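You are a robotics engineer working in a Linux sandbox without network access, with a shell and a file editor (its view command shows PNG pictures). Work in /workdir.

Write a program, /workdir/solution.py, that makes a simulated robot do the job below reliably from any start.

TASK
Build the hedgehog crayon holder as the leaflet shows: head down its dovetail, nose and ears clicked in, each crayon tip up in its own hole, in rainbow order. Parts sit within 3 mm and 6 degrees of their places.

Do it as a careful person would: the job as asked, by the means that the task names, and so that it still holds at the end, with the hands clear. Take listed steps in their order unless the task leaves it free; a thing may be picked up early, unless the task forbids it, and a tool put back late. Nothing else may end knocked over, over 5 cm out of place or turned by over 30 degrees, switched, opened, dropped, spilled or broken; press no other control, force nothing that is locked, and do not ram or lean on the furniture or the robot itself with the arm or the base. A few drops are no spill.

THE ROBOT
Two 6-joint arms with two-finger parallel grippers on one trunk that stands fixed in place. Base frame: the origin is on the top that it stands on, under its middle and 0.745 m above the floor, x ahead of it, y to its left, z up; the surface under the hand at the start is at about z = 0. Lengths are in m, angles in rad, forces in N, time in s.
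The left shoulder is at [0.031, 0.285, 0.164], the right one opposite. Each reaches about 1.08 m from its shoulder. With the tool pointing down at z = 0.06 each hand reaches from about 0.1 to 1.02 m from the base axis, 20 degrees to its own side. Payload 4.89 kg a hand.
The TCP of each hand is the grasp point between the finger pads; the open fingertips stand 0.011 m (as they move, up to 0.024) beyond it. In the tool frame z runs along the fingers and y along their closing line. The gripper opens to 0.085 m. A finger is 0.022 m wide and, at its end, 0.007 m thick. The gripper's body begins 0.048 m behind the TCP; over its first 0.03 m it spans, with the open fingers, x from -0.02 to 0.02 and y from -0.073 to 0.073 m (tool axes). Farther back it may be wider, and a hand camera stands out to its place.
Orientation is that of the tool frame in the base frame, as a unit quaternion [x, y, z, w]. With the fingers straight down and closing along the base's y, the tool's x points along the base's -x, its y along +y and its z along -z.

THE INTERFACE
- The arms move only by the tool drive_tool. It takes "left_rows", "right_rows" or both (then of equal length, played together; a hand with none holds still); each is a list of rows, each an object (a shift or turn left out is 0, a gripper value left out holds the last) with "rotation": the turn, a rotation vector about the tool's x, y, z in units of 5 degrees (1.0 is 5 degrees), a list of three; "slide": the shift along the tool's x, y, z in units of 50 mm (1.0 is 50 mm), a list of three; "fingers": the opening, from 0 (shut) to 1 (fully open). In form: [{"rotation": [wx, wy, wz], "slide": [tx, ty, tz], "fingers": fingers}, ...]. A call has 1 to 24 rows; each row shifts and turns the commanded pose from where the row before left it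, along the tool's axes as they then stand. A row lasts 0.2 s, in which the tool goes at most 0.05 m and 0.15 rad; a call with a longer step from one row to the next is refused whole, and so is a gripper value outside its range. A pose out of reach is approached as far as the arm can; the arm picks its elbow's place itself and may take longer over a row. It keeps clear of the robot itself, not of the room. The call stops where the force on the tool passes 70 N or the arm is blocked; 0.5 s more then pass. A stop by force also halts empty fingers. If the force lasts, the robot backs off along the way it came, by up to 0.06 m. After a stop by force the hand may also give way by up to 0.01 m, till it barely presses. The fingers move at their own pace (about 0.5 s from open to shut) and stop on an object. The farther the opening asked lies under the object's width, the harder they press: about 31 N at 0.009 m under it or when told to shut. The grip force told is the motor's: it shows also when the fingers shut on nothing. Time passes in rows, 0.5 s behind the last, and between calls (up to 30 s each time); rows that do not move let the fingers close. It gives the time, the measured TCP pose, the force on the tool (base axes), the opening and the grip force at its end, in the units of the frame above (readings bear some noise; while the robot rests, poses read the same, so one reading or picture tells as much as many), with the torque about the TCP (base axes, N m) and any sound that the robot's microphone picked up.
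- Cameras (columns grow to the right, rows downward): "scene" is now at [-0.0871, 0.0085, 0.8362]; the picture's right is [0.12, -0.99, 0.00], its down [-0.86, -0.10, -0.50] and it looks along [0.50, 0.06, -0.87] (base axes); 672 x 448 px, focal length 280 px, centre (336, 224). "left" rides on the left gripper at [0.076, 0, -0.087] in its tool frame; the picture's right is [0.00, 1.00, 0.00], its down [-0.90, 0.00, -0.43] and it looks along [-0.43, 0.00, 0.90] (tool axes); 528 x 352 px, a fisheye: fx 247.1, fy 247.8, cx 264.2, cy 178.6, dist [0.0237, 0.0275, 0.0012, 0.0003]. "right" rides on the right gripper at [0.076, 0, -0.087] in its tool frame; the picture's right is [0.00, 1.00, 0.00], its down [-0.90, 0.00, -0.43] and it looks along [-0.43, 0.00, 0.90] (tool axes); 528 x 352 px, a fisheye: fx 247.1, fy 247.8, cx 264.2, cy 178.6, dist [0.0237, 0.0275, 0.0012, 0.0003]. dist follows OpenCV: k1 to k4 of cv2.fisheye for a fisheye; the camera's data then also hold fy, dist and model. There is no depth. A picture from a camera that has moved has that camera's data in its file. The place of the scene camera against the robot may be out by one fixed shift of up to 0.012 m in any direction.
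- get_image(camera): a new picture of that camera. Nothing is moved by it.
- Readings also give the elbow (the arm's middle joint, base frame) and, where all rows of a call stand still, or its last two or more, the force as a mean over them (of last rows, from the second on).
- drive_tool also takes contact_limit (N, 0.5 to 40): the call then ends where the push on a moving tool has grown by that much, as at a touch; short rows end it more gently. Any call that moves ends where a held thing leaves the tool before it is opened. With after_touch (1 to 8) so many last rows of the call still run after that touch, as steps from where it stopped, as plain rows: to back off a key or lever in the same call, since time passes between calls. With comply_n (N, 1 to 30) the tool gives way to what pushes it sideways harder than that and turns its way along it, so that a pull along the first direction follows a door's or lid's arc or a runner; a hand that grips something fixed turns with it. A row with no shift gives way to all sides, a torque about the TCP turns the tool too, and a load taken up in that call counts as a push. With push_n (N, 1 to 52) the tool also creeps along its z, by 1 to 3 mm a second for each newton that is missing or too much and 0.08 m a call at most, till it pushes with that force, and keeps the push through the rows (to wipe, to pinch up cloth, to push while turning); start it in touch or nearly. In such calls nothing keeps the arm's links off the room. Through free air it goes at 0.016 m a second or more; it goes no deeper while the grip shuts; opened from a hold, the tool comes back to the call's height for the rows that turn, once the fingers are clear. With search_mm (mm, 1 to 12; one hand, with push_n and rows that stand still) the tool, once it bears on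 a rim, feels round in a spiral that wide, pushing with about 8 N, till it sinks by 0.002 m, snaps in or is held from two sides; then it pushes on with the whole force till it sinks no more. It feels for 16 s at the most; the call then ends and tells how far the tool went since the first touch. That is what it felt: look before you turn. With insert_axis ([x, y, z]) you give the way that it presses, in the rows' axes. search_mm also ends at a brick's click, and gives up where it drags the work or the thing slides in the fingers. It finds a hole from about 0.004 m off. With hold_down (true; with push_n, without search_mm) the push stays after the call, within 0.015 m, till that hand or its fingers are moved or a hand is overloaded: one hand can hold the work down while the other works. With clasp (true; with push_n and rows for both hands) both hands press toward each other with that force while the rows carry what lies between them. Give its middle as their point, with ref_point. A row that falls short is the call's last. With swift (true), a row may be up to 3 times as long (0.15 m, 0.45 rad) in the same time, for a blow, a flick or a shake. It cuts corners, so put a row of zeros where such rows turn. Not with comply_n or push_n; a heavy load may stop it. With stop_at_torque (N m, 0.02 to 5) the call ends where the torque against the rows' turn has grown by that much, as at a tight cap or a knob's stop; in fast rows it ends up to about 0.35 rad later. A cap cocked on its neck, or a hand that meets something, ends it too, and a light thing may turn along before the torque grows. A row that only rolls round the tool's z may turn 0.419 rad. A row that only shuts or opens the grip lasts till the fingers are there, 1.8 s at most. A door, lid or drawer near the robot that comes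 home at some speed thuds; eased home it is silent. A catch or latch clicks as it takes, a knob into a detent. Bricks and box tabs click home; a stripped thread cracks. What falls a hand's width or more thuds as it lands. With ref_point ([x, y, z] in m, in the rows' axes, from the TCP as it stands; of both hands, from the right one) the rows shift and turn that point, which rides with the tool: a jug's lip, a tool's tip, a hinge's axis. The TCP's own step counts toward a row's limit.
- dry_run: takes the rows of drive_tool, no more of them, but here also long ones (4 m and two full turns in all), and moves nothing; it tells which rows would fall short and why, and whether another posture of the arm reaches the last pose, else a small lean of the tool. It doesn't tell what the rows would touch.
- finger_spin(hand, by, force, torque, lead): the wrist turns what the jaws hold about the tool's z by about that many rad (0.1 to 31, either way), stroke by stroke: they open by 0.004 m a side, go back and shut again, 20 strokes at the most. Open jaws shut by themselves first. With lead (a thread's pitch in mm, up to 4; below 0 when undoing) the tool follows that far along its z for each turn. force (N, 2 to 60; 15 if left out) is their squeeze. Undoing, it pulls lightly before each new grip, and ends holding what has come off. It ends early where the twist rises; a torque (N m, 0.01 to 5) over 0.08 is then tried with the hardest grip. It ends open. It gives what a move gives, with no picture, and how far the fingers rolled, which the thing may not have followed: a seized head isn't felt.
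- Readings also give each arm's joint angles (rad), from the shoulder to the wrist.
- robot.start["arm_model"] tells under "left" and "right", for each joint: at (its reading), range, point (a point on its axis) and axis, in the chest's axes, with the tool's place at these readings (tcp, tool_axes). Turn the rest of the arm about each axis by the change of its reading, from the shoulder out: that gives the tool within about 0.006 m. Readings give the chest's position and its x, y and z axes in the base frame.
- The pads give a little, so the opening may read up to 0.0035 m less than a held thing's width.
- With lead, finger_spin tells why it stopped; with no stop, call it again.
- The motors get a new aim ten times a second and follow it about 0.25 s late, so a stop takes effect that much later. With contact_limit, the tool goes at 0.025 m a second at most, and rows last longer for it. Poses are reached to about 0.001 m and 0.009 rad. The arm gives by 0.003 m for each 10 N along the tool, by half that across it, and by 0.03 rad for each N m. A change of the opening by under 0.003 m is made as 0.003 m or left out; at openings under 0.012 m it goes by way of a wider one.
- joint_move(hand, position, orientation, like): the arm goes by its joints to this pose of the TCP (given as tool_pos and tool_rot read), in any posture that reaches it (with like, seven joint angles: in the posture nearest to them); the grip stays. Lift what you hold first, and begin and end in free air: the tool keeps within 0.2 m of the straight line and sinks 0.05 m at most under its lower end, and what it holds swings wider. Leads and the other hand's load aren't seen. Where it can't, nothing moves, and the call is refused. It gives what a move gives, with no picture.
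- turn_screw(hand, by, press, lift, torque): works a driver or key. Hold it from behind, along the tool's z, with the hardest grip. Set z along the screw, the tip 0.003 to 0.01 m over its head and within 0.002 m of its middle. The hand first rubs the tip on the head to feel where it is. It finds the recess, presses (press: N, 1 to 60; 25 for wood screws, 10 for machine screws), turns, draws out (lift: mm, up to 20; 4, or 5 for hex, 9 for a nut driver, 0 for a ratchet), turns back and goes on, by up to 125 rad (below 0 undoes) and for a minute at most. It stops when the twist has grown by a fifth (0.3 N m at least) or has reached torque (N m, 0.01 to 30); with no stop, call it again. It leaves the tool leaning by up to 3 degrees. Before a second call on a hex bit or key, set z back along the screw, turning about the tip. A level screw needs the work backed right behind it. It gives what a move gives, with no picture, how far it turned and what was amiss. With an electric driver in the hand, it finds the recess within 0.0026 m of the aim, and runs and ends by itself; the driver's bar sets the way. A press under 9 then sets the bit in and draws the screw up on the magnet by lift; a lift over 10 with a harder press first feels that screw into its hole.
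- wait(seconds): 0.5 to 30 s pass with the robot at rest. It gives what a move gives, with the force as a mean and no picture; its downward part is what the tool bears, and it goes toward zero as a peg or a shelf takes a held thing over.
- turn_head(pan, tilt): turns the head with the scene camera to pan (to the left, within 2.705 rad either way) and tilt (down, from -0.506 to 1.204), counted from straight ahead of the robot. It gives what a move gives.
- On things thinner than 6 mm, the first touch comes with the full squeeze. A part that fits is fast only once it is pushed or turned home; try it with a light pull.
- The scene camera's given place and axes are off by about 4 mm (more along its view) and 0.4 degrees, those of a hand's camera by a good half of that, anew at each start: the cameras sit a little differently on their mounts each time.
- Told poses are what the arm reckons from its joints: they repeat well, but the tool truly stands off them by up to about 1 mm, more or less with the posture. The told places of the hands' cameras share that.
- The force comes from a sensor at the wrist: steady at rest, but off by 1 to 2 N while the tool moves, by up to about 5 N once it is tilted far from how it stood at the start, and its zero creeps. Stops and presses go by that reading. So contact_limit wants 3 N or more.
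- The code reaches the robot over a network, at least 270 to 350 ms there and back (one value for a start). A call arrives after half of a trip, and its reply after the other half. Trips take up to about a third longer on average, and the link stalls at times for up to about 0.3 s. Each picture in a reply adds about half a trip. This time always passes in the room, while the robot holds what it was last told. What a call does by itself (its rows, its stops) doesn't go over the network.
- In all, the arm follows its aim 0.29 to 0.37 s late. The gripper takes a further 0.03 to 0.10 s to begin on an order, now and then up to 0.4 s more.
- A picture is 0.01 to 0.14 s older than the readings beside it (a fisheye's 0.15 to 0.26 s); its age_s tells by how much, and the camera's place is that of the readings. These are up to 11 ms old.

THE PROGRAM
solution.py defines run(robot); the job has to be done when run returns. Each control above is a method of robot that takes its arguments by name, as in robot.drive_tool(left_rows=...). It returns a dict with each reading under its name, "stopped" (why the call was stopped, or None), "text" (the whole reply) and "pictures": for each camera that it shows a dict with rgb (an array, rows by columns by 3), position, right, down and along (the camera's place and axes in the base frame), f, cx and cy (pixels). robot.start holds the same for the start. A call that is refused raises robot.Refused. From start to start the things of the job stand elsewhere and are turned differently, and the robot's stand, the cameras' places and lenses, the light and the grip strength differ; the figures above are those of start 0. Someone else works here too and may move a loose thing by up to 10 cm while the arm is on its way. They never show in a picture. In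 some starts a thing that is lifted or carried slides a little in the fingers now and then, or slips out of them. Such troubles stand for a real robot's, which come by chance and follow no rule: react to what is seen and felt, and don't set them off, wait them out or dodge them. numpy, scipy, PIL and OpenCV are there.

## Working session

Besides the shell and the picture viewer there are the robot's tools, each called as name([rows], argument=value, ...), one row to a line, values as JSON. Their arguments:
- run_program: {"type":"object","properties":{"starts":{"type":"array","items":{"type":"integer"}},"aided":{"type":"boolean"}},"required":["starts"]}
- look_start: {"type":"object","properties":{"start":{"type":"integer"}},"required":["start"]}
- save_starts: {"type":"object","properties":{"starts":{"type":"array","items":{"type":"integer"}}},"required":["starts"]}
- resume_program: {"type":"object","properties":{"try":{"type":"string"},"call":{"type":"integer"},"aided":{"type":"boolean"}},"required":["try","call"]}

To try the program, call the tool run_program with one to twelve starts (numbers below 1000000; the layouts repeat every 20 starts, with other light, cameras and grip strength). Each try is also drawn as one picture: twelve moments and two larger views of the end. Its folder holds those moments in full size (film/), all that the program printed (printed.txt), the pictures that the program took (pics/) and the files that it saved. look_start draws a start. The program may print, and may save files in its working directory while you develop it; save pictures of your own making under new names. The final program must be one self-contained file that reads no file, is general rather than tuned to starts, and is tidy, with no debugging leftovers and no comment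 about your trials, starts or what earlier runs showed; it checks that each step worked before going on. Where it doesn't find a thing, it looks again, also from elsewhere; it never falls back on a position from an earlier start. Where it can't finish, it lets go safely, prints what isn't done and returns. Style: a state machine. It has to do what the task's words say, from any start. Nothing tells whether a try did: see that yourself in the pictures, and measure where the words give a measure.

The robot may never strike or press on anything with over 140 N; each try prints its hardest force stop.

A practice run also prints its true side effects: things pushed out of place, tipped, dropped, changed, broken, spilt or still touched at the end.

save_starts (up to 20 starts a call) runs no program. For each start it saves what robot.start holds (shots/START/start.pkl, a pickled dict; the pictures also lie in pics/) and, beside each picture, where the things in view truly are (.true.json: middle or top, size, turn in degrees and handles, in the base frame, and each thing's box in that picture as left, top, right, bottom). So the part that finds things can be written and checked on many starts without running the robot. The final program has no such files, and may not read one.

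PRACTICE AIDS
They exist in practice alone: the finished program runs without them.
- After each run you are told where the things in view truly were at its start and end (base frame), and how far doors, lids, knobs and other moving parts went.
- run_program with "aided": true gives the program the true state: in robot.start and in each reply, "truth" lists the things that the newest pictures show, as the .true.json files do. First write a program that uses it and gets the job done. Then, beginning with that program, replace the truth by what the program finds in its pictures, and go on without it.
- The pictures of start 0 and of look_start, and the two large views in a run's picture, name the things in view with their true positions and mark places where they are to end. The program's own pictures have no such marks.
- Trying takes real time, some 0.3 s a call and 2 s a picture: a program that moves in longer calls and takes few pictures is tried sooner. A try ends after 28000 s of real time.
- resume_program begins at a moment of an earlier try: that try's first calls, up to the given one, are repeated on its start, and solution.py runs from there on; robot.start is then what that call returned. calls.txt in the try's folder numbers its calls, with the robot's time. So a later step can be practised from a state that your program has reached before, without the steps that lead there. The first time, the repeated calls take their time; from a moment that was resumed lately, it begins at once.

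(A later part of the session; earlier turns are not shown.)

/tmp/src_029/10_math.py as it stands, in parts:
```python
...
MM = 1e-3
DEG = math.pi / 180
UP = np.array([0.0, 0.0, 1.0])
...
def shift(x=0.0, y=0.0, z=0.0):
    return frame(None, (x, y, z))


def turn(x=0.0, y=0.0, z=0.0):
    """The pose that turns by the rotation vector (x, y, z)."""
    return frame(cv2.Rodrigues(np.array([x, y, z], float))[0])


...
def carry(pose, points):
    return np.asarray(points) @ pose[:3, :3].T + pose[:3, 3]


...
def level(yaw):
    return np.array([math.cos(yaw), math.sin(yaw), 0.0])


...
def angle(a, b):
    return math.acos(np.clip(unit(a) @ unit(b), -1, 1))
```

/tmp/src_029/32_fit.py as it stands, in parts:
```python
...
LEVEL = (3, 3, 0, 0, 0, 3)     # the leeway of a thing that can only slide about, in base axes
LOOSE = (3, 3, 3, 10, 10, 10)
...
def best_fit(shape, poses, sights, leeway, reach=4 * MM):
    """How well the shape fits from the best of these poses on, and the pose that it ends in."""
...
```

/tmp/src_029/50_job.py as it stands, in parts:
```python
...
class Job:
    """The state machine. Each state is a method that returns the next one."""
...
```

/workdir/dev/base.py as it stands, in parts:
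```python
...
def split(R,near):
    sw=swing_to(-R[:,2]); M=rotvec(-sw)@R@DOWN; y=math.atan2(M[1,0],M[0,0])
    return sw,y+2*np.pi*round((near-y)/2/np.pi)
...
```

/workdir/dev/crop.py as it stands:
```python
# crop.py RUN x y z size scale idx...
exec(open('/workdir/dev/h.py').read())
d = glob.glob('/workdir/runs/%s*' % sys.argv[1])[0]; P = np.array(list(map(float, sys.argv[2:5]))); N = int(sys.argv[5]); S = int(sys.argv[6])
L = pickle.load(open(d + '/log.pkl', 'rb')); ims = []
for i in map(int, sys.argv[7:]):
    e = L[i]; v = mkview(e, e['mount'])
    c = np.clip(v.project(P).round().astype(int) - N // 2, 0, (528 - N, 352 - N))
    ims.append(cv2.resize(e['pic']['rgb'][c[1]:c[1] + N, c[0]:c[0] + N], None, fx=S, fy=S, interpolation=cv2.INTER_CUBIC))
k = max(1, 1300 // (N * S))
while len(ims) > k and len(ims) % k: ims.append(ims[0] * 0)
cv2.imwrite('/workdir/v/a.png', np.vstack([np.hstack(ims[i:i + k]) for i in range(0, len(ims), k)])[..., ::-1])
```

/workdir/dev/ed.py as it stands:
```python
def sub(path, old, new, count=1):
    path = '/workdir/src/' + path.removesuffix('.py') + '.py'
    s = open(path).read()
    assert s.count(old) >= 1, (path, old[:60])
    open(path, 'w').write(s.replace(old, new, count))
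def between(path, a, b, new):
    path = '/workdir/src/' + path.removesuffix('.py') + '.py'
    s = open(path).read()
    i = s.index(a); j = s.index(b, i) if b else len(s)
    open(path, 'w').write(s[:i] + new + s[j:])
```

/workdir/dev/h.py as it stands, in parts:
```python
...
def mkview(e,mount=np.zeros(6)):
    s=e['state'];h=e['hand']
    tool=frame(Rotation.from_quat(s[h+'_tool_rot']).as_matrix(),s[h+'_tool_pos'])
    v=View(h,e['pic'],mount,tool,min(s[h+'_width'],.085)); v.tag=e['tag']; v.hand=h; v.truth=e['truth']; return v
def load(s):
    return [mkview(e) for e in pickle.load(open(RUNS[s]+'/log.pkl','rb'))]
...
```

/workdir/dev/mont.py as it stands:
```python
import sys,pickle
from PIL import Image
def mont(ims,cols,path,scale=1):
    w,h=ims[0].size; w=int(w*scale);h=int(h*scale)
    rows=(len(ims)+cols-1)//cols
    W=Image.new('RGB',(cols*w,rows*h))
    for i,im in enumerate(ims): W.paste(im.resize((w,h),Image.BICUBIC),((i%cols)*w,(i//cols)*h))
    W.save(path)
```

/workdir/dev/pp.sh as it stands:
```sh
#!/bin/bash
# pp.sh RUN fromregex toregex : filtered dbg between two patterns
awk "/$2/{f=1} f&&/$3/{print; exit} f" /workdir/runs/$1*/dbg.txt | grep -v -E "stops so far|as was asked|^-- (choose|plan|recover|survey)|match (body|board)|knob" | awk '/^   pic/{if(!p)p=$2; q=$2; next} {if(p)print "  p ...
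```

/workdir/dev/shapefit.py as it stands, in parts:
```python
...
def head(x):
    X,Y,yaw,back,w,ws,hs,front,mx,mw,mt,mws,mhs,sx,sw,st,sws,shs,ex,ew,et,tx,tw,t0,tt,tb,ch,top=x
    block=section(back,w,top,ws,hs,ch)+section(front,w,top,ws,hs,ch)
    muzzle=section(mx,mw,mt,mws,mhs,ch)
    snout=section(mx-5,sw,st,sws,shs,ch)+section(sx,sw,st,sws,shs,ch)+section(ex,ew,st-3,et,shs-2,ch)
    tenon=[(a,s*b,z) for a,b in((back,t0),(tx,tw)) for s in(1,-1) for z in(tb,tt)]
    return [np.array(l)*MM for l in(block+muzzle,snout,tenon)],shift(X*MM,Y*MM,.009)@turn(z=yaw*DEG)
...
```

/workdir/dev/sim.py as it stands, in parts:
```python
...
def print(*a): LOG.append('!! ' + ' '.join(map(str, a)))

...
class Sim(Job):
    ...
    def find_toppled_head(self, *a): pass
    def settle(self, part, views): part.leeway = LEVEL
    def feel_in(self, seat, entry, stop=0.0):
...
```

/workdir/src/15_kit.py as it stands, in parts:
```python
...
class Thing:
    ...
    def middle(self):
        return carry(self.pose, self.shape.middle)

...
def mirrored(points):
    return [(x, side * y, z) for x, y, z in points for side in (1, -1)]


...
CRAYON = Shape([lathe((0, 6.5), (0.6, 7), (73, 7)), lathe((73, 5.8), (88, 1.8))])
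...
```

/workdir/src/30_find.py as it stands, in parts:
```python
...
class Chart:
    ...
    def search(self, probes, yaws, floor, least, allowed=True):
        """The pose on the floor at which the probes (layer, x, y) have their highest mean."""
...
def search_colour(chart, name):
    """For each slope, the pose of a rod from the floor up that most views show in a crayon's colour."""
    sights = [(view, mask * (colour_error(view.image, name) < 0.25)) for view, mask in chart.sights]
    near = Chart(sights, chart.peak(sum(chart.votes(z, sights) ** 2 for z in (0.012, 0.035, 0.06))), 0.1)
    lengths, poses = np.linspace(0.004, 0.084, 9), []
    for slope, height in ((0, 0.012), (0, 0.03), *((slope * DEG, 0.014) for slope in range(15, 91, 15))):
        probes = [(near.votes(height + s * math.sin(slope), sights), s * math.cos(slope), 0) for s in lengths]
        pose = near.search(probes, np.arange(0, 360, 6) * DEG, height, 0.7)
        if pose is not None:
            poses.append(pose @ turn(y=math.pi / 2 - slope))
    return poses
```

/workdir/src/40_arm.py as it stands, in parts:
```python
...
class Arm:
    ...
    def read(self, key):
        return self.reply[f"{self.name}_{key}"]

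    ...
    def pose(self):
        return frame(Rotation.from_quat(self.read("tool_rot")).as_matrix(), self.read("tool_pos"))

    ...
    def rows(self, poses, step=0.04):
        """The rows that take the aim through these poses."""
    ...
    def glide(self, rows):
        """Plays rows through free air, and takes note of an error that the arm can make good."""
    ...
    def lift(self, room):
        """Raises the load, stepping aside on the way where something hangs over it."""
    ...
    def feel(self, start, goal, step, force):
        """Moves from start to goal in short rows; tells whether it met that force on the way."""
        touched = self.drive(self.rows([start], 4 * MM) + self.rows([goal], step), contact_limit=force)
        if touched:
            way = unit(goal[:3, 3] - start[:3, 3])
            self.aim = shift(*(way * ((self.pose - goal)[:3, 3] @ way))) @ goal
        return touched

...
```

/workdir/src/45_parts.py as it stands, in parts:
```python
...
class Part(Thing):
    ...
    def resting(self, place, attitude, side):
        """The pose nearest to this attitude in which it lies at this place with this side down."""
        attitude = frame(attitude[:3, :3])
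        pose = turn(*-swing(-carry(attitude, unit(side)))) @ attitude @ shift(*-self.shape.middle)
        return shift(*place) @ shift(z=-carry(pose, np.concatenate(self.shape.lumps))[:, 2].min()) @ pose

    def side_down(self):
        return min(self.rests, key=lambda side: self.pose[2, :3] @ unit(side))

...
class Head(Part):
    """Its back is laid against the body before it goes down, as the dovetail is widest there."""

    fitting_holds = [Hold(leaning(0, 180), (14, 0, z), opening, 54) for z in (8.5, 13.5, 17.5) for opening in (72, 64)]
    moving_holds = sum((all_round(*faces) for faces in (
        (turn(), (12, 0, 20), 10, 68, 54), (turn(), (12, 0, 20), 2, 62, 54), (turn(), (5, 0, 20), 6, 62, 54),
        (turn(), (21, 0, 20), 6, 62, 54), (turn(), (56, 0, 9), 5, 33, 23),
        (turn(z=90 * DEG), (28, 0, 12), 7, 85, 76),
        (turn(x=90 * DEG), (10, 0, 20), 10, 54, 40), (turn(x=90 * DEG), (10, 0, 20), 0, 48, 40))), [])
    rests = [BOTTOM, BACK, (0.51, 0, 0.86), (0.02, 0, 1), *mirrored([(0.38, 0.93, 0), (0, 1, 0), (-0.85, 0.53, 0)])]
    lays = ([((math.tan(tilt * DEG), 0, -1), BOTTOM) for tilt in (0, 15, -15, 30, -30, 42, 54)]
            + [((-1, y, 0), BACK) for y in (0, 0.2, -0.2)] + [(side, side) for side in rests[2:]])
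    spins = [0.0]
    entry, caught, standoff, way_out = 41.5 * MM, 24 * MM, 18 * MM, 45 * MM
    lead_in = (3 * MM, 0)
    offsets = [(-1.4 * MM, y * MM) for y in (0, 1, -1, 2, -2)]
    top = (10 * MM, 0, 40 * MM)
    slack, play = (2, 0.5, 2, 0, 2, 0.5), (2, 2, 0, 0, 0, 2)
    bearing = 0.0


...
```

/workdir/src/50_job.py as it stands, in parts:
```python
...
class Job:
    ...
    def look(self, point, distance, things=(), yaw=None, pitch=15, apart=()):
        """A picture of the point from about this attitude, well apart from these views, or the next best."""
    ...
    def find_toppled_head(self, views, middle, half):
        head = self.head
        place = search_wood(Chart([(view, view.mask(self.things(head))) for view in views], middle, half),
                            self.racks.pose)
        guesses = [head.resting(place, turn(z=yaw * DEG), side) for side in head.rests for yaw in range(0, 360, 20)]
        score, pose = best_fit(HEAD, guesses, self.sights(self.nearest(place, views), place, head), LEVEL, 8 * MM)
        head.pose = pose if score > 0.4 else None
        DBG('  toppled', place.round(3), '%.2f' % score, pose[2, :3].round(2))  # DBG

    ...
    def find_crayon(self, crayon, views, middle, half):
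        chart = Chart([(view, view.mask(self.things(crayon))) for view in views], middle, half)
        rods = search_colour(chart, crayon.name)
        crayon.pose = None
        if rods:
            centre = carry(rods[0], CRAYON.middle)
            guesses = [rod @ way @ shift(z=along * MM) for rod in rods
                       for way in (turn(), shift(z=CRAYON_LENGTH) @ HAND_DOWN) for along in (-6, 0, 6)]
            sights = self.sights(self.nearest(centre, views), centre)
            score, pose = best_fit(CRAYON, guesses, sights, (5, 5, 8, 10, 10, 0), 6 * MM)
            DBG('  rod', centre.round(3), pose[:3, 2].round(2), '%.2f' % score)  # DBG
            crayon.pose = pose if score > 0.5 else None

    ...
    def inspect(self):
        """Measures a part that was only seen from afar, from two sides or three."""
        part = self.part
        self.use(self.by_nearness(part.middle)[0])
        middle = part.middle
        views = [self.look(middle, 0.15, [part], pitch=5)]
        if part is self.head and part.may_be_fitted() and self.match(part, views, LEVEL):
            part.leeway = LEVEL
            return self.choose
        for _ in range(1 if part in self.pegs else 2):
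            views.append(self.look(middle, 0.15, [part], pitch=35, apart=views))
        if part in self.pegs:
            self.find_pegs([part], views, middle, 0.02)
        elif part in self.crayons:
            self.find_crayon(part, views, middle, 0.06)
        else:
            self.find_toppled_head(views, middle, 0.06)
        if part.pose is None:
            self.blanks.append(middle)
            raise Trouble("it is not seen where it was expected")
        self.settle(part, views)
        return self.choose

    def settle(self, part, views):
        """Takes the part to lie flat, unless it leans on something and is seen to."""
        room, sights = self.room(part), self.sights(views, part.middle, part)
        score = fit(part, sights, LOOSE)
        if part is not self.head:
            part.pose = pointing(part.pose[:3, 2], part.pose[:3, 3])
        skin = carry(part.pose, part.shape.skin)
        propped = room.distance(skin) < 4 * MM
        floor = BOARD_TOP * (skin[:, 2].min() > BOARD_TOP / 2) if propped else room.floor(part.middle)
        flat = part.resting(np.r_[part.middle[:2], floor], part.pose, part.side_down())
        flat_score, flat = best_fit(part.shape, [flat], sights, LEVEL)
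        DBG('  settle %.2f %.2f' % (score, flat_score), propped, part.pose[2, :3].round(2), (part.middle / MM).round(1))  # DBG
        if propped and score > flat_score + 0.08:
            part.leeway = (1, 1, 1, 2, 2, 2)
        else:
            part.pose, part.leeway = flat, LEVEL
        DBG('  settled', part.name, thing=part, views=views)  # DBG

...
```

```bash
cd /workdir && cat > /tmp/e.py <<'EOF'
exec(open('/workdir/dev/ed.py').read())
between('40_arm', '    def lift(self, room):', '    def feel(self', '''    def lift(self, room):
        """Raises the load, stepping aside on the way while something hangs over it."""
        def spare(tool):
            return min(self.spare(tool, room, self.width), self.MARGIN)

        def blocked(tool):
            return min(spare(shift(z=z) @ tool) for z in np.arange(0.01, 0.13, 0.01)) < spare(tool) - 1 * MM

        steps = [shift(*(0.01 * UP + swerve * level(yaw * DEG)))
                 for swerve in (0, 0.005, 0.012) for yaw in range(0, 360, 30)]
        poses = [self.aim]
        while len(poses) < 4 or len(poses) < 10 and blocked(poses[-1]):
            poses.append(max((step @ poses[-1] for step in steps), key=spare))
        self.glide(self.rows(poses, 0.012))

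''')
EOF
python /tmp/e.py; dev/pp.sh 030_start62 "DROP blue" "-- take" | grep -v "^--"; dev/pp.sh 030_start63 "DROP yellow" "met some" | grep -v "^--"; dev/pp.sh 030_start67 "DROP right" "met some" | grep -v "^--";  dev/pp.sh 030_start69 "DROP head" "-- set_aside" | grep -v "^--"; dev/pp.sh 030_start69 "DROP green" "-- take" | grep -v "^--"
```

```text
DROP blue [ 0.356 -0.193  0.139]
!! blue: test drop
  pics 99-106
  rod [ 0.379 -0.303  0.03 ] [ 0.01 -0.02  1.  ] 0.83
  pics 107-109
  rod [ 0.34  -0.23   0.044] [ 0.17 -0.05 -0.98] 0.53
  settle 0.52 0.25 True [-0.18  0.   -0.98] [ 363.9 -233.8   49.7]
  settled blue [ 364.3 -233.6   48.8] yaw -17.6 err [  6.3  -1.6 -20.2] T -89.0 0
  pics 110-110
  match blue 0.74 col 0.90 [ 364.2 -234.5   48.4] yaw -23.4 err [  6.2  -2.5 -20.6] T -89.0 0
!! blue: the blue is not seen where it was expected
  pics 111-118
  rod [ 0.375 -0.283  0.03 ] [ 0. -0.  1.] 0.86
  pics 119-121
  rod [ 0.34  -0.232  0.044] [-0.17  0.05  0.98] 0.55
  settle 0.55 0.47 True [-0.19  0.    0.98] [ 362.4 -232.8   57.4]
  settled blue [ 360.5 -232.    53. ] yaw -9.5 err [  2.5  -0.  -16. ] T -89.0 0
  pics 122-122
  match blue 0.78 col 0.10 [ 356.5 -226.6   53. ] yaw -11.3 err [ -1.5   5.4 -16. ] T -89.0 0
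!! blue: it has been moved
  pics 123-130
  rod [ 0.375 -0.283  0.03 ] [ 0. -0.  1.] 0.84
  pics 131-133
  rod [ 0.343 -0.233  0.044] [ 0.17 -0.04 -0.98] 0.55
  settle 0.55 0.27 True [-0.18  0.   -0.98] [ 364.2 -233.8   49.5]
  settled blue [ 364.6 -233.6   48.5] yaw -14.7 err [  6.6  -1.6 -20.5] T -89.0 0
  pics 134-134
  match blue 0.72 col 0.90 [ 364.6 -234.7   48.1] yaw -23.5 err [  6.6  -2.7 -20.9] T -89.0 0
!! blue: the blue is not seen where it was expected
  pics 135-142
  rod [ 0.332 -0.317  0.03 ] [-0.01  0.01 -1.  ] 0.89
  pics 143-156
  rod [ 0.331 -0.243  0.012] [ 0.02 -0.02  1.  ] 0.83
  pics 157-159
  rod [ 0.3   -0.271  0.012] [-0.03 -0.01  1.  ] 0.69
  settle 0.87 0.61 True [-0.  0.  1.] [ 358.2 -232.    68.2]
  settled blue [ 358.  -232.3   69.2] yaw 125.8 err [ 0.  -0.3  0.2] T -89.0 0
  pics 160-160
  match blue 0.95 col 0.06 [ 358.  -231.9   68.5] yaw 82.1 err [ 0.   0.1 -0.5] T -89.0 0
DROP yellow [ 0.32  -0.115  0.134]
!! yellow: test drop
  pics 413-420
  rod [ 0.329 -0.054  0.012] [0.75 0.65 0.07] 0.70
  rod [ 0.306 -0.106  0.012] [0.73 0.68 0.  ] 0.94
  pics 421-423
  rod [ 0.31  -0.094  0.012] [0.74 0.68 0.01] 0.94
  settle 0.94 0.92 True [-1.    0.    0.01] [310.4 -95.2  15.6]
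  settled yellow [310.9 -94.2  16. ] yaw 42.6 err [-0.1  0.8 -0. ] T -47.0 90
  pics 424-424
  match yellow 0.87 col 0.11 [312.1 -93.2  16. ] yaw 42.8 err [ 1.1  1.8 -0. ] T -47.0 90
!! yellow: the fingers met something on the way down
DROP right ear [0.456 0.068 0.046]
!! right ear: test drop
  pics 74-81
  pics 82-83
!! right ear: it is not seen where it was expected
  pics 84-91
  pics 92-93
  settle 0.69 0.47 False [-0.26  0.   -0.96] [453.9   9.7  20.3]
  settled right ear [449.5  11.5  16.2] yaw -16.7 err [-2.5  5.5 -0.8] T -31.0 90
  pics 94-94
  match right ear 0.55  [449.4  11.5  16.2] yaw -14.7 err [-2.6  5.5 -0.8] T -31.0 90
!! right ear: the fingers met something on the way down
DROP head [ 0.37  -0.042  0.101]
!! head: test drop
  pics 20-27
  toppled [ 0.442 -0.019  0.009] 0.53 [ 1. -0.  0.]
  pics 28-30
  toppled [ 0.442 -0.019  0.009] 0.38 [-0.02  0.   -1.  ]
!! head: it is not seen where it was expected
  pics 31-38
  toppled [ 0.442 -0.019  0.009] 0.48 [ 0.85 -0.53  0.  ]
  pics 39-41
  toppled [ 0.444 -0.019  0.009] 0.37 [-0.51 -0.   -0.86]
!! head: it is not seen where it was expected
  pics 42-49
  toppled [ 0.442 -0.019  0.009] 0.50 [-0.02  0.   -1.  ]
  pics 50-52
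  toppled [ 0.444 -0.019  0.009] 0.41 [-0.02  0.   -1.  ]
  settle 0.38 0.36 True [-0.02 -0.06 -1.  ] [433.  -17.7  32.3]
  settled head [426.3 -17.2  28.9] yaw 174.3 err [ -7.7   0.8 -18.1] T -5.0 58
  pics 53-53
  match head 0.38  [424.3 -16.5  28.9] yaw 172.3 err [ -9.7   1.5 -18.1] T -5.0 58
!! head: the head is not seen where it was expected
  pics 54-61
  toppled [ 0.442 -0.019  0.009] 0.51 [ 1. -0.  0.]
  pics 62-75
  toppled [ 0.442 -0.019  0.009] 0.55 [ 1. -0.  0.]
  pics 76-78
  toppled [ 0.443 -0.019  0.009] 0.44 [0.85 0.53 0.  ]
  settle 0.36 0.37 True [ 0.88  0.46 -0.03] [432.4 -15.4  41.8]
  settled head [428.4 -12.5  47.2] yaw 174.9 err [-5.6  5.5  0.2] T -5.0 58
  pics 79-79
  match head 0.51  [425.5 -13.6  47.2] yaw 179.6 err [-8.5  4.4  0.2] T -5.0 58
!! head: the fingers met something on the way down
  pics 80-87
  toppled [ 0.442 -0.017  0.009] 0.50 [0. 0. 1.]
  pics 88-101
  toppled [ 0.442 -0.019  0.009] 0.55 [ 1.  0. -0.]
  pics 102-104
  toppled [ 0.443 -0.02   0.009] 0.41 [-0.02  0.   -1.  ]
  settle 0.41 0.40 True [ 0.01  0.04 -1.  ] [433.1 -17.5  31.8]
  settled head [426.3 -16.9  28.9] yaw 173.2 err [ -7.7   0.1 -18.1] T -5.0 57
  pics 105-105
  match head 0.42  [424.4 -16.3  28.9] yaw 171.9 err [ -9.6   0.7 -18.1] T -5.0 57
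  width 54.2 err [-0.39 -0.33  0.67]
DROP green [ 0.327 -0.116  0.088]
!! green: test drop
  pics 258-279
  rod [0.557 0.662 0.012] [ 0.8   0.39 -0.45] 0.15
!! green: it is not found
  pics 280-301
!! green: it is not found
  pics 302-323
!! green: it is not found
  pics 324-331
  rod [-0.025 -0.167  0.012] [0.52 0.63 0.58] 1.00
  pics 332-345
  rod [-0.027 -0.161  0.012] [-0.11  0.99  0.04] 0.80
  pics 346-348
  rod [-0.03  -0.163  0.012] [-0.11  0.99 -0.  ] 0.86
  settle 0.86 0.82 False [-1.  0. -0.] [ -32.1 -160.5    6.1]
  settled green [ -32.5 -159.6    7. ] yaw 96.1 err [-0.5 -0.6 -0. ] T 6.0 90
  pics 349-349
  match green 0.89 col 0.24 [ -32.6 -159.9    7. ] yaw 95.8 err [-0.6 -0.9 -0. ] T 6.0 90
```

```bash
cd /workdir && python dev/crop.py 030_start69 0.434 -0.018 0.04 200 1 28 29 30 50 51 52 && cp v/a.png v/1.png && python dev/ov.py 030_start67 "right ear" 100 2 82 83 92 93 94 94 && cp v/a.png v/2.png && python dev/ov.py 030_start62 blue 200 1 107 108 109 119 120 121 && cp v/a.png v/3.png && python -c "
import cv2,numpy as np
cv2.imwrite('v/a.png',np.vstack([cv2.imread('v/%d.png'%i) for i in (1,2,3)]))"; awk '/DROP right/{f=1} f&&/met some/{exit} f' runs/030_start67/dbg.txt | grep -E "knob|inspect"
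```

```text
  knob [0.461 0.068 0.016] 0.80 red 0.55
-- inspect right ear right 826 #376
  knob [0.15  0.324 0.007] 0.39 red 0.50
  knob [0.454 0.011 0.016] 0.72 red 0.54
-- inspect right ear right 895 #411
  knob [0.454 0.009 0.016] 0.70 red 0.60
```

View /workdir/v/a.png

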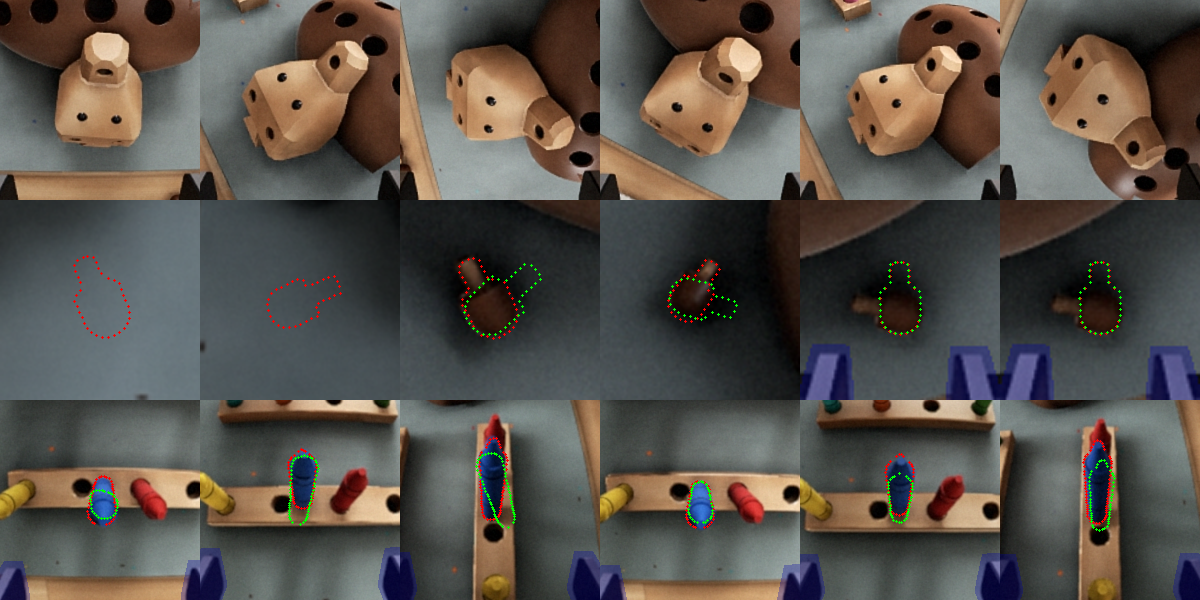

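```bash
cd /workdir && cat > /tmp/e.py <<'EOF'
exec(open('/workdir/dev/ed.py').read())
sub('45_parts', '''    lays = ([((math.tan(tilt''', '''    propped = [(-0.87, 0, -0.5), (-0.5, 0, -0.87), (-0.7, 0, 0.7), *mirrored([(0, 0.7, -0.7), (0, 0.7, 0.7)])]
    lays = ([((math.tan(tilt''')
sub('50_job', '''        guesses = [head.resting(place, turn(z=yaw * DEG), side) for side in head.rests for yaw in range(0, 360, 20)]
''', '''        guesses = [head.resting(place, turn(z=yaw * DEG), side)
                   for side in head.rests + head.propped for yaw in range(0, 360, 20)]
''')
sub('30_find', '''    for slope, height in ((0, 0.012), (0, 0.03), *((slope * DEG, 0.014) for slope in range(15, 91, 15))):
''', '''    for height, slope in itertools.product((0.013, 0.029), np.arange(0, 91, 15) * DEG):
''')
sub('50_job', "centre = carry(rods[0], CRAYON.middle)", "centre = np.median([carry(rod, CRAYON.middle) for rod in rods], axis=0)")
sub('50_job', '''        middle = part.middle
        views = [self.look(middle, 0.15, [part], pitch=5)]''', '''        before, middle = part.pose, part.middle
        views = [self.look(middle, 0.15, [part], pitch=5)]''')
sub('50_job', "        self.settle(part, views)\n", "        self.settle(part, [part.pose, before], views)\n")
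between('50_job', '    def settle(self', '        if part is not self.head:\n            part.pose = pointing', '''    def settle(self, part, guesses, views):
        """Takes the part to lie flat, unless it leans on something and is seen to."""
        room, sights = self.room(part), self.sights(views, part.middle, part)
        score, part.pose = best_fit(part.shape, guesses, sights, LOOSE)
''')
sub('50_job', '''        flat = part.resting(np.r_[part.middle[:2], floor], part.pose, part.side_down())
        flat_score, flat = best_fit(part.shape, [flat], sights, LEVEL)
''', '''        flats = [part.resting(np.r_[part.middle[:2], floor], turn(z=yaw * DEG) @ part.pose, part.side_down())
                 for yaw in range(0, 360, 30)]
        flat_score, flat = best_fit(part.shape, flats, sights, LEVEL)
''')
EOF
python /tmp/e.py; sed -i 's/def settle(self, part, views): part.leeway/def settle(self, part, guesses, views): part.leeway/' dev/sim.py
cat > dev/o23.py <<'EOF'
# re-run every logged inspection offline:  o23.py regex-of-part RUN...
exec(open('/workdir/dev/h.py').read())
import re
class Fake: start = pickle.load(open('/workdir/shots/0/start.pkl','rb'))
DBG = lambda *a, **k: OUT.append(' '.join(map(str, a)))
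def cases(d):
    cur = None
    for l in open(d + '/dbg.txt'):
        w = l.split()
        if l.startswith('--'):
            if cur and len(cur[3]) > 1: yield cur
            cur = [d, ' '.join(w[2:-3]), int(w[-1][1:]), []] if w[1] == 'inspect' and re.search(sys.argv[1], l) else None
        elif l.startswith('   pic') and cur: cur[3].append(int(w[1]))
_C = {}
def one(c):
    global OUT; OUT = []
    d, name, call, idx = c
    if d not in _C: _C.clear(); _C[d] = pickle.load(open(d + '/log.pkl', 'rb')), [pickle.loads(s) for s in pickle.load(open(d + '/snaps.pkl', 'rb'))]
    L, S = _C[d]; s = [s for s in S if s['call'] == call and s['state'] == 'inspect'][0]
    j = Job(Fake); T = {t.name: t for t in (j.racks, j.leaflet, j.body, *j.parts)}
    for n, v in s['things'].items(): vars(T[n]).update(v)
    j.part = p = T[name]; j.use = lambda a: None; V = iter([mkview(L[i], L[i]['mount']) for i in idx]); j.look = lambda *a, **k: next(V)
    key = ' ear' if 'ear' in name else name; m = p.middle; t0 = time.process_time()
    C = [t for i in idx for t in L[i]['truth'] if key in t['name']]; t = C and min(C, key=lambda t: np.linalg.norm(t['centre'] - m))
    try: j.inspect()
    except Trouble: return '%s %s %d notseen truth-dist %s' % (d[-11:], name, idx[0], t and round(np.linalg.norm(t['centre'] - m), 3))
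    sk = carry(p.pose, (p.shape.skin.min(axis=0) + p.shape.skin.max(axis=0)) / 2); e = (sk - t['centre']) / MM
    dt = angle(p.pose[:3, 2], UP) / DEG - t['tilt']
    return '%s %s %d %s err %s dtilt %d(%d) %s %.0fs' % (d[-11:], name, idx[0], 'BAD' if np.linalg.norm(e) > 2.5 else 'ok', e.round(1), dt, t['tilt'], [o[9:25] for o in OUT if 'settle ' in o], time.process_time() - t0)
from multiprocessing import Pool
with Pool(2) as p:
    for l in p.imap(one, [c for r in sys.argv[2:] for d in sorted(glob.glob('runs/%s*' % r)) for c in cases(d)], 4): print(l, flush=True)
EOF
time python dev/o23.py . 030 > /tmp/o23.txt; grep -c " ok " /tmp/o23.txt; grep -v " ok " /tmp/o23.txt; grep head /tmp/o23.txt | grep " ok "
```

```text
Still running in the background as job /tmp/bash_jobs.1000/f47cbba9e13b (pid 8520).
```

```bash
cd /workdir; cat /tmp/bash_jobs.1000/f47cbba9e13b/rc; cat /tmp/bash_jobs.1000/f47cbba9e13b/stdout | head -80; wc -l src/*.py; ls runs | tail -30
```

```text
   85 src/10_math.py
  117 src/15_kit.py
   89 src/20_view.py
  155 src/30_find.py
  154 src/32_fit.py
  281 src/40_arm.py
  193 src/45_parts.py
  690 src/50_job.py
 1764 total
027_start1
027_start14
027_start8
027_start9
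028_start0
028_start1
028_start14
028_start8
029_start23
029_start31
029_start37
029_start42
029_start44
029_start45
029_start47
029_start50
029_start52
029_start53
029_start55
029_start59
030_start60
030_start61
030_start62
030_start63
030_start64
030_start65
030_start66
030_start67
030_start68
030_start69cat: /tmp/bash_jobs.1000/f47cbba9e13b/rc: No such file or directory
```

```bash
cd /workdir; ps aux | grep o23 | head; wc -l /tmp/o23.txt; tail -20 /tmp/o23.txt; cat dev/o23.py
```

```text
agent     8683  0.0  0.0   4320  2636 ?        S    17:24   0:00 grep o23
184 /tmp/o23.txt
030_start68 blue 102 ok err [ 0.6  0.9 -0. ] dtilt 0(90) ['0.87 0.86 False '] 7s
030_start68 red 133 ok err [-0.3 -0.2 -0.1] dtilt 0(77) ['0.94 0.39 True ['] 7s
030_start69 head 28 ok err [-1.4  0.  -1.1] dtilt 0(58) ['0.77 0.37 True ['] 30s
030_start69 head 39 ok err [-1.3  0.6  0.4] dtilt 0(58) ['0.80 0.30 True ['] 31s
030_start69 head 50 ok err [-1.6 -0.1 -0.6] dtilt 0(58) ['0.72 0.31 True ['] 30s
030_start69 head 76 ok err [-1.4 -0.  -1.2] dtilt 0(58) ['0.77 0.37 True ['] 31s
030_start69 head 102 ok err [-1.3 -0.9 -1.2] dtilt 0(57) ['0.70 0.36 True ['] 30s
030_start69 head 106 ok err [-0.7  1.   0. ] dtilt 0(0) ['0.69 0.69 False '] 37s
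030_start69 nose 113 ok err [-0.3  0.4  0.2] dtilt 0(90) ['0.85 0.81 False '] 4s
030_start69 nose 124 ok err [-0.2 -0.  -0.8] dtilt 0(90) ['0.85 0.82 True ['] 4s
030_start69 nose 127 ok err [-0.7  0.3  0.2] dtilt 0(90) ['0.85 0.80 False '] 4s
030_start69 left ear 133 ok err [-0.3  0.6 -0.8] dtilt 0(90) ['0.72 0.70 True ['] 4s
030_start69 right ear 135 ok err [-0.5 -0.2  0.9] dtilt 1(130) ['0.87 0.69 True ['] 4s
030_start69 left ear 145 ok err [-0.4 -0.2  1.2] dtilt 1(130) ['0.87 0.63 True ['] 4s
030_start69 right ear 147 ok err [-0.4  0.8 -0.8] dtilt 0(90) ['0.75 0.73 True ['] 4s
030_start69 left ear 158 ok err [-0.2  0.5 -0.8] dtilt 0(90) ['0.72 0.64 True ['] 4s
030_start69 right ear 160 BAD err [-0.3 -0.8 -3.8] dtilt -31(121) ['0.86 0.68 False '] 4s
030_start69 left ear 171 ok err [ 0.1 -0.   0.2] dtilt 0(90) ['0.67 0.79 True ['] 4s
030_start69 left ear 196 ok err [-0.   0.2 -0.8] dtilt 0(90) ['0.78 0.73 False '] 4s
030_start69 left ear 199 ok err [-0.9  1.1 -0.8] dtilt 0(90) ['0.80 0.75 False '] 4s
# re-run every logged inspection offline:  o23.py regex-of-part RUN...
exec(open('/workdir/dev/h.py').read())
import re
class Fake: start = pickle.load(open('/workdir/shots/0/start.pkl','rb'))
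DBG = lambda *a, **k: OUT.append(' '.join(map(str, a)))
def cases(d):
    cur = None
    for l in open(d + '/dbg.txt'):
        w = l.split()
        if l.startswith('--'):
            if cur and len(cur[3]) > 1: yield cur
            cur = [d, ' '.join(w[2:-3]), int(w[-1][1:]), []] if w[1] == 'inspect' and re.search(sys.argv[1], l) else None
        elif l.startswith('   pic') and cur: cur[3].append(int(w[1]))
_C = {}
def one(c):
    global OUT; OUT = []
    d, name, call, idx = c
    if d not in _C: _C.clear(); _C[d] = pickle.load(open(d + '/log.pkl', 'rb')), [pickle.loads(s) for s in pickle.load(open(d + '/snaps.pkl', 'rb'))]
    L, S = _C[d]; s = [s for s in S if s['call'] == call and s['state'] == 'inspect'][0]
    j = Job(Fake); T = {t.name: t for t in (j.racks, j.leaflet, j.body, *j.parts)}
    for n, v in s['things'].items(): vars(T[n]).update(v)
    j.part = p = T[name]; j.use = lambda a: None; V = iter([mkview(L[i], L[i]['mount']) for i in idx]); j.look = lambda *a, **k: next(V)
    key = ' ear' if 'ear' in name else name; m = p.middle; t0 = time.process_time()
    C = [t for i in idx for t in L[i]['truth'] if key in t['name']]; t = C and min(C, key=lambda t: np.linalg.norm(t['centre'] - m))
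    try: j.inspect()
    except Trouble: return '%s %s %d notseen truth-dist %s' % (d[-11:], name, idx[0], t and round(np.linalg.norm(t['centre'] - m), 3))
    sk = carry(p.pose, (p.shape.skin.min(axis=0) + p.shape.skin.max(axis=0)) / 2); e = (sk - t['centre']) / MM
    dt = angle(p.pose[:3, 2], UP) / DEG - t['tilt']
    return '%s %s %d %s err %s dtilt %d(%d) %s %.0fs' % (d[-11:], name, idx[0], 'BAD' if np.linalg.norm(e) > 2.5 else 'ok', e.round(1), dt, t['tilt'], [o[9:25] for o in OUT if 'settle ' in o], time.process_time() - t0)
from multiprocessing import Pool
with Pool(2) as p:
    for l in p.imap(one, [c for r in sys.argv[2:] for d in sorted(glob.glob('runs/%s*' % r)) for c in cases(d)], 4): print(l, flush=True)
```

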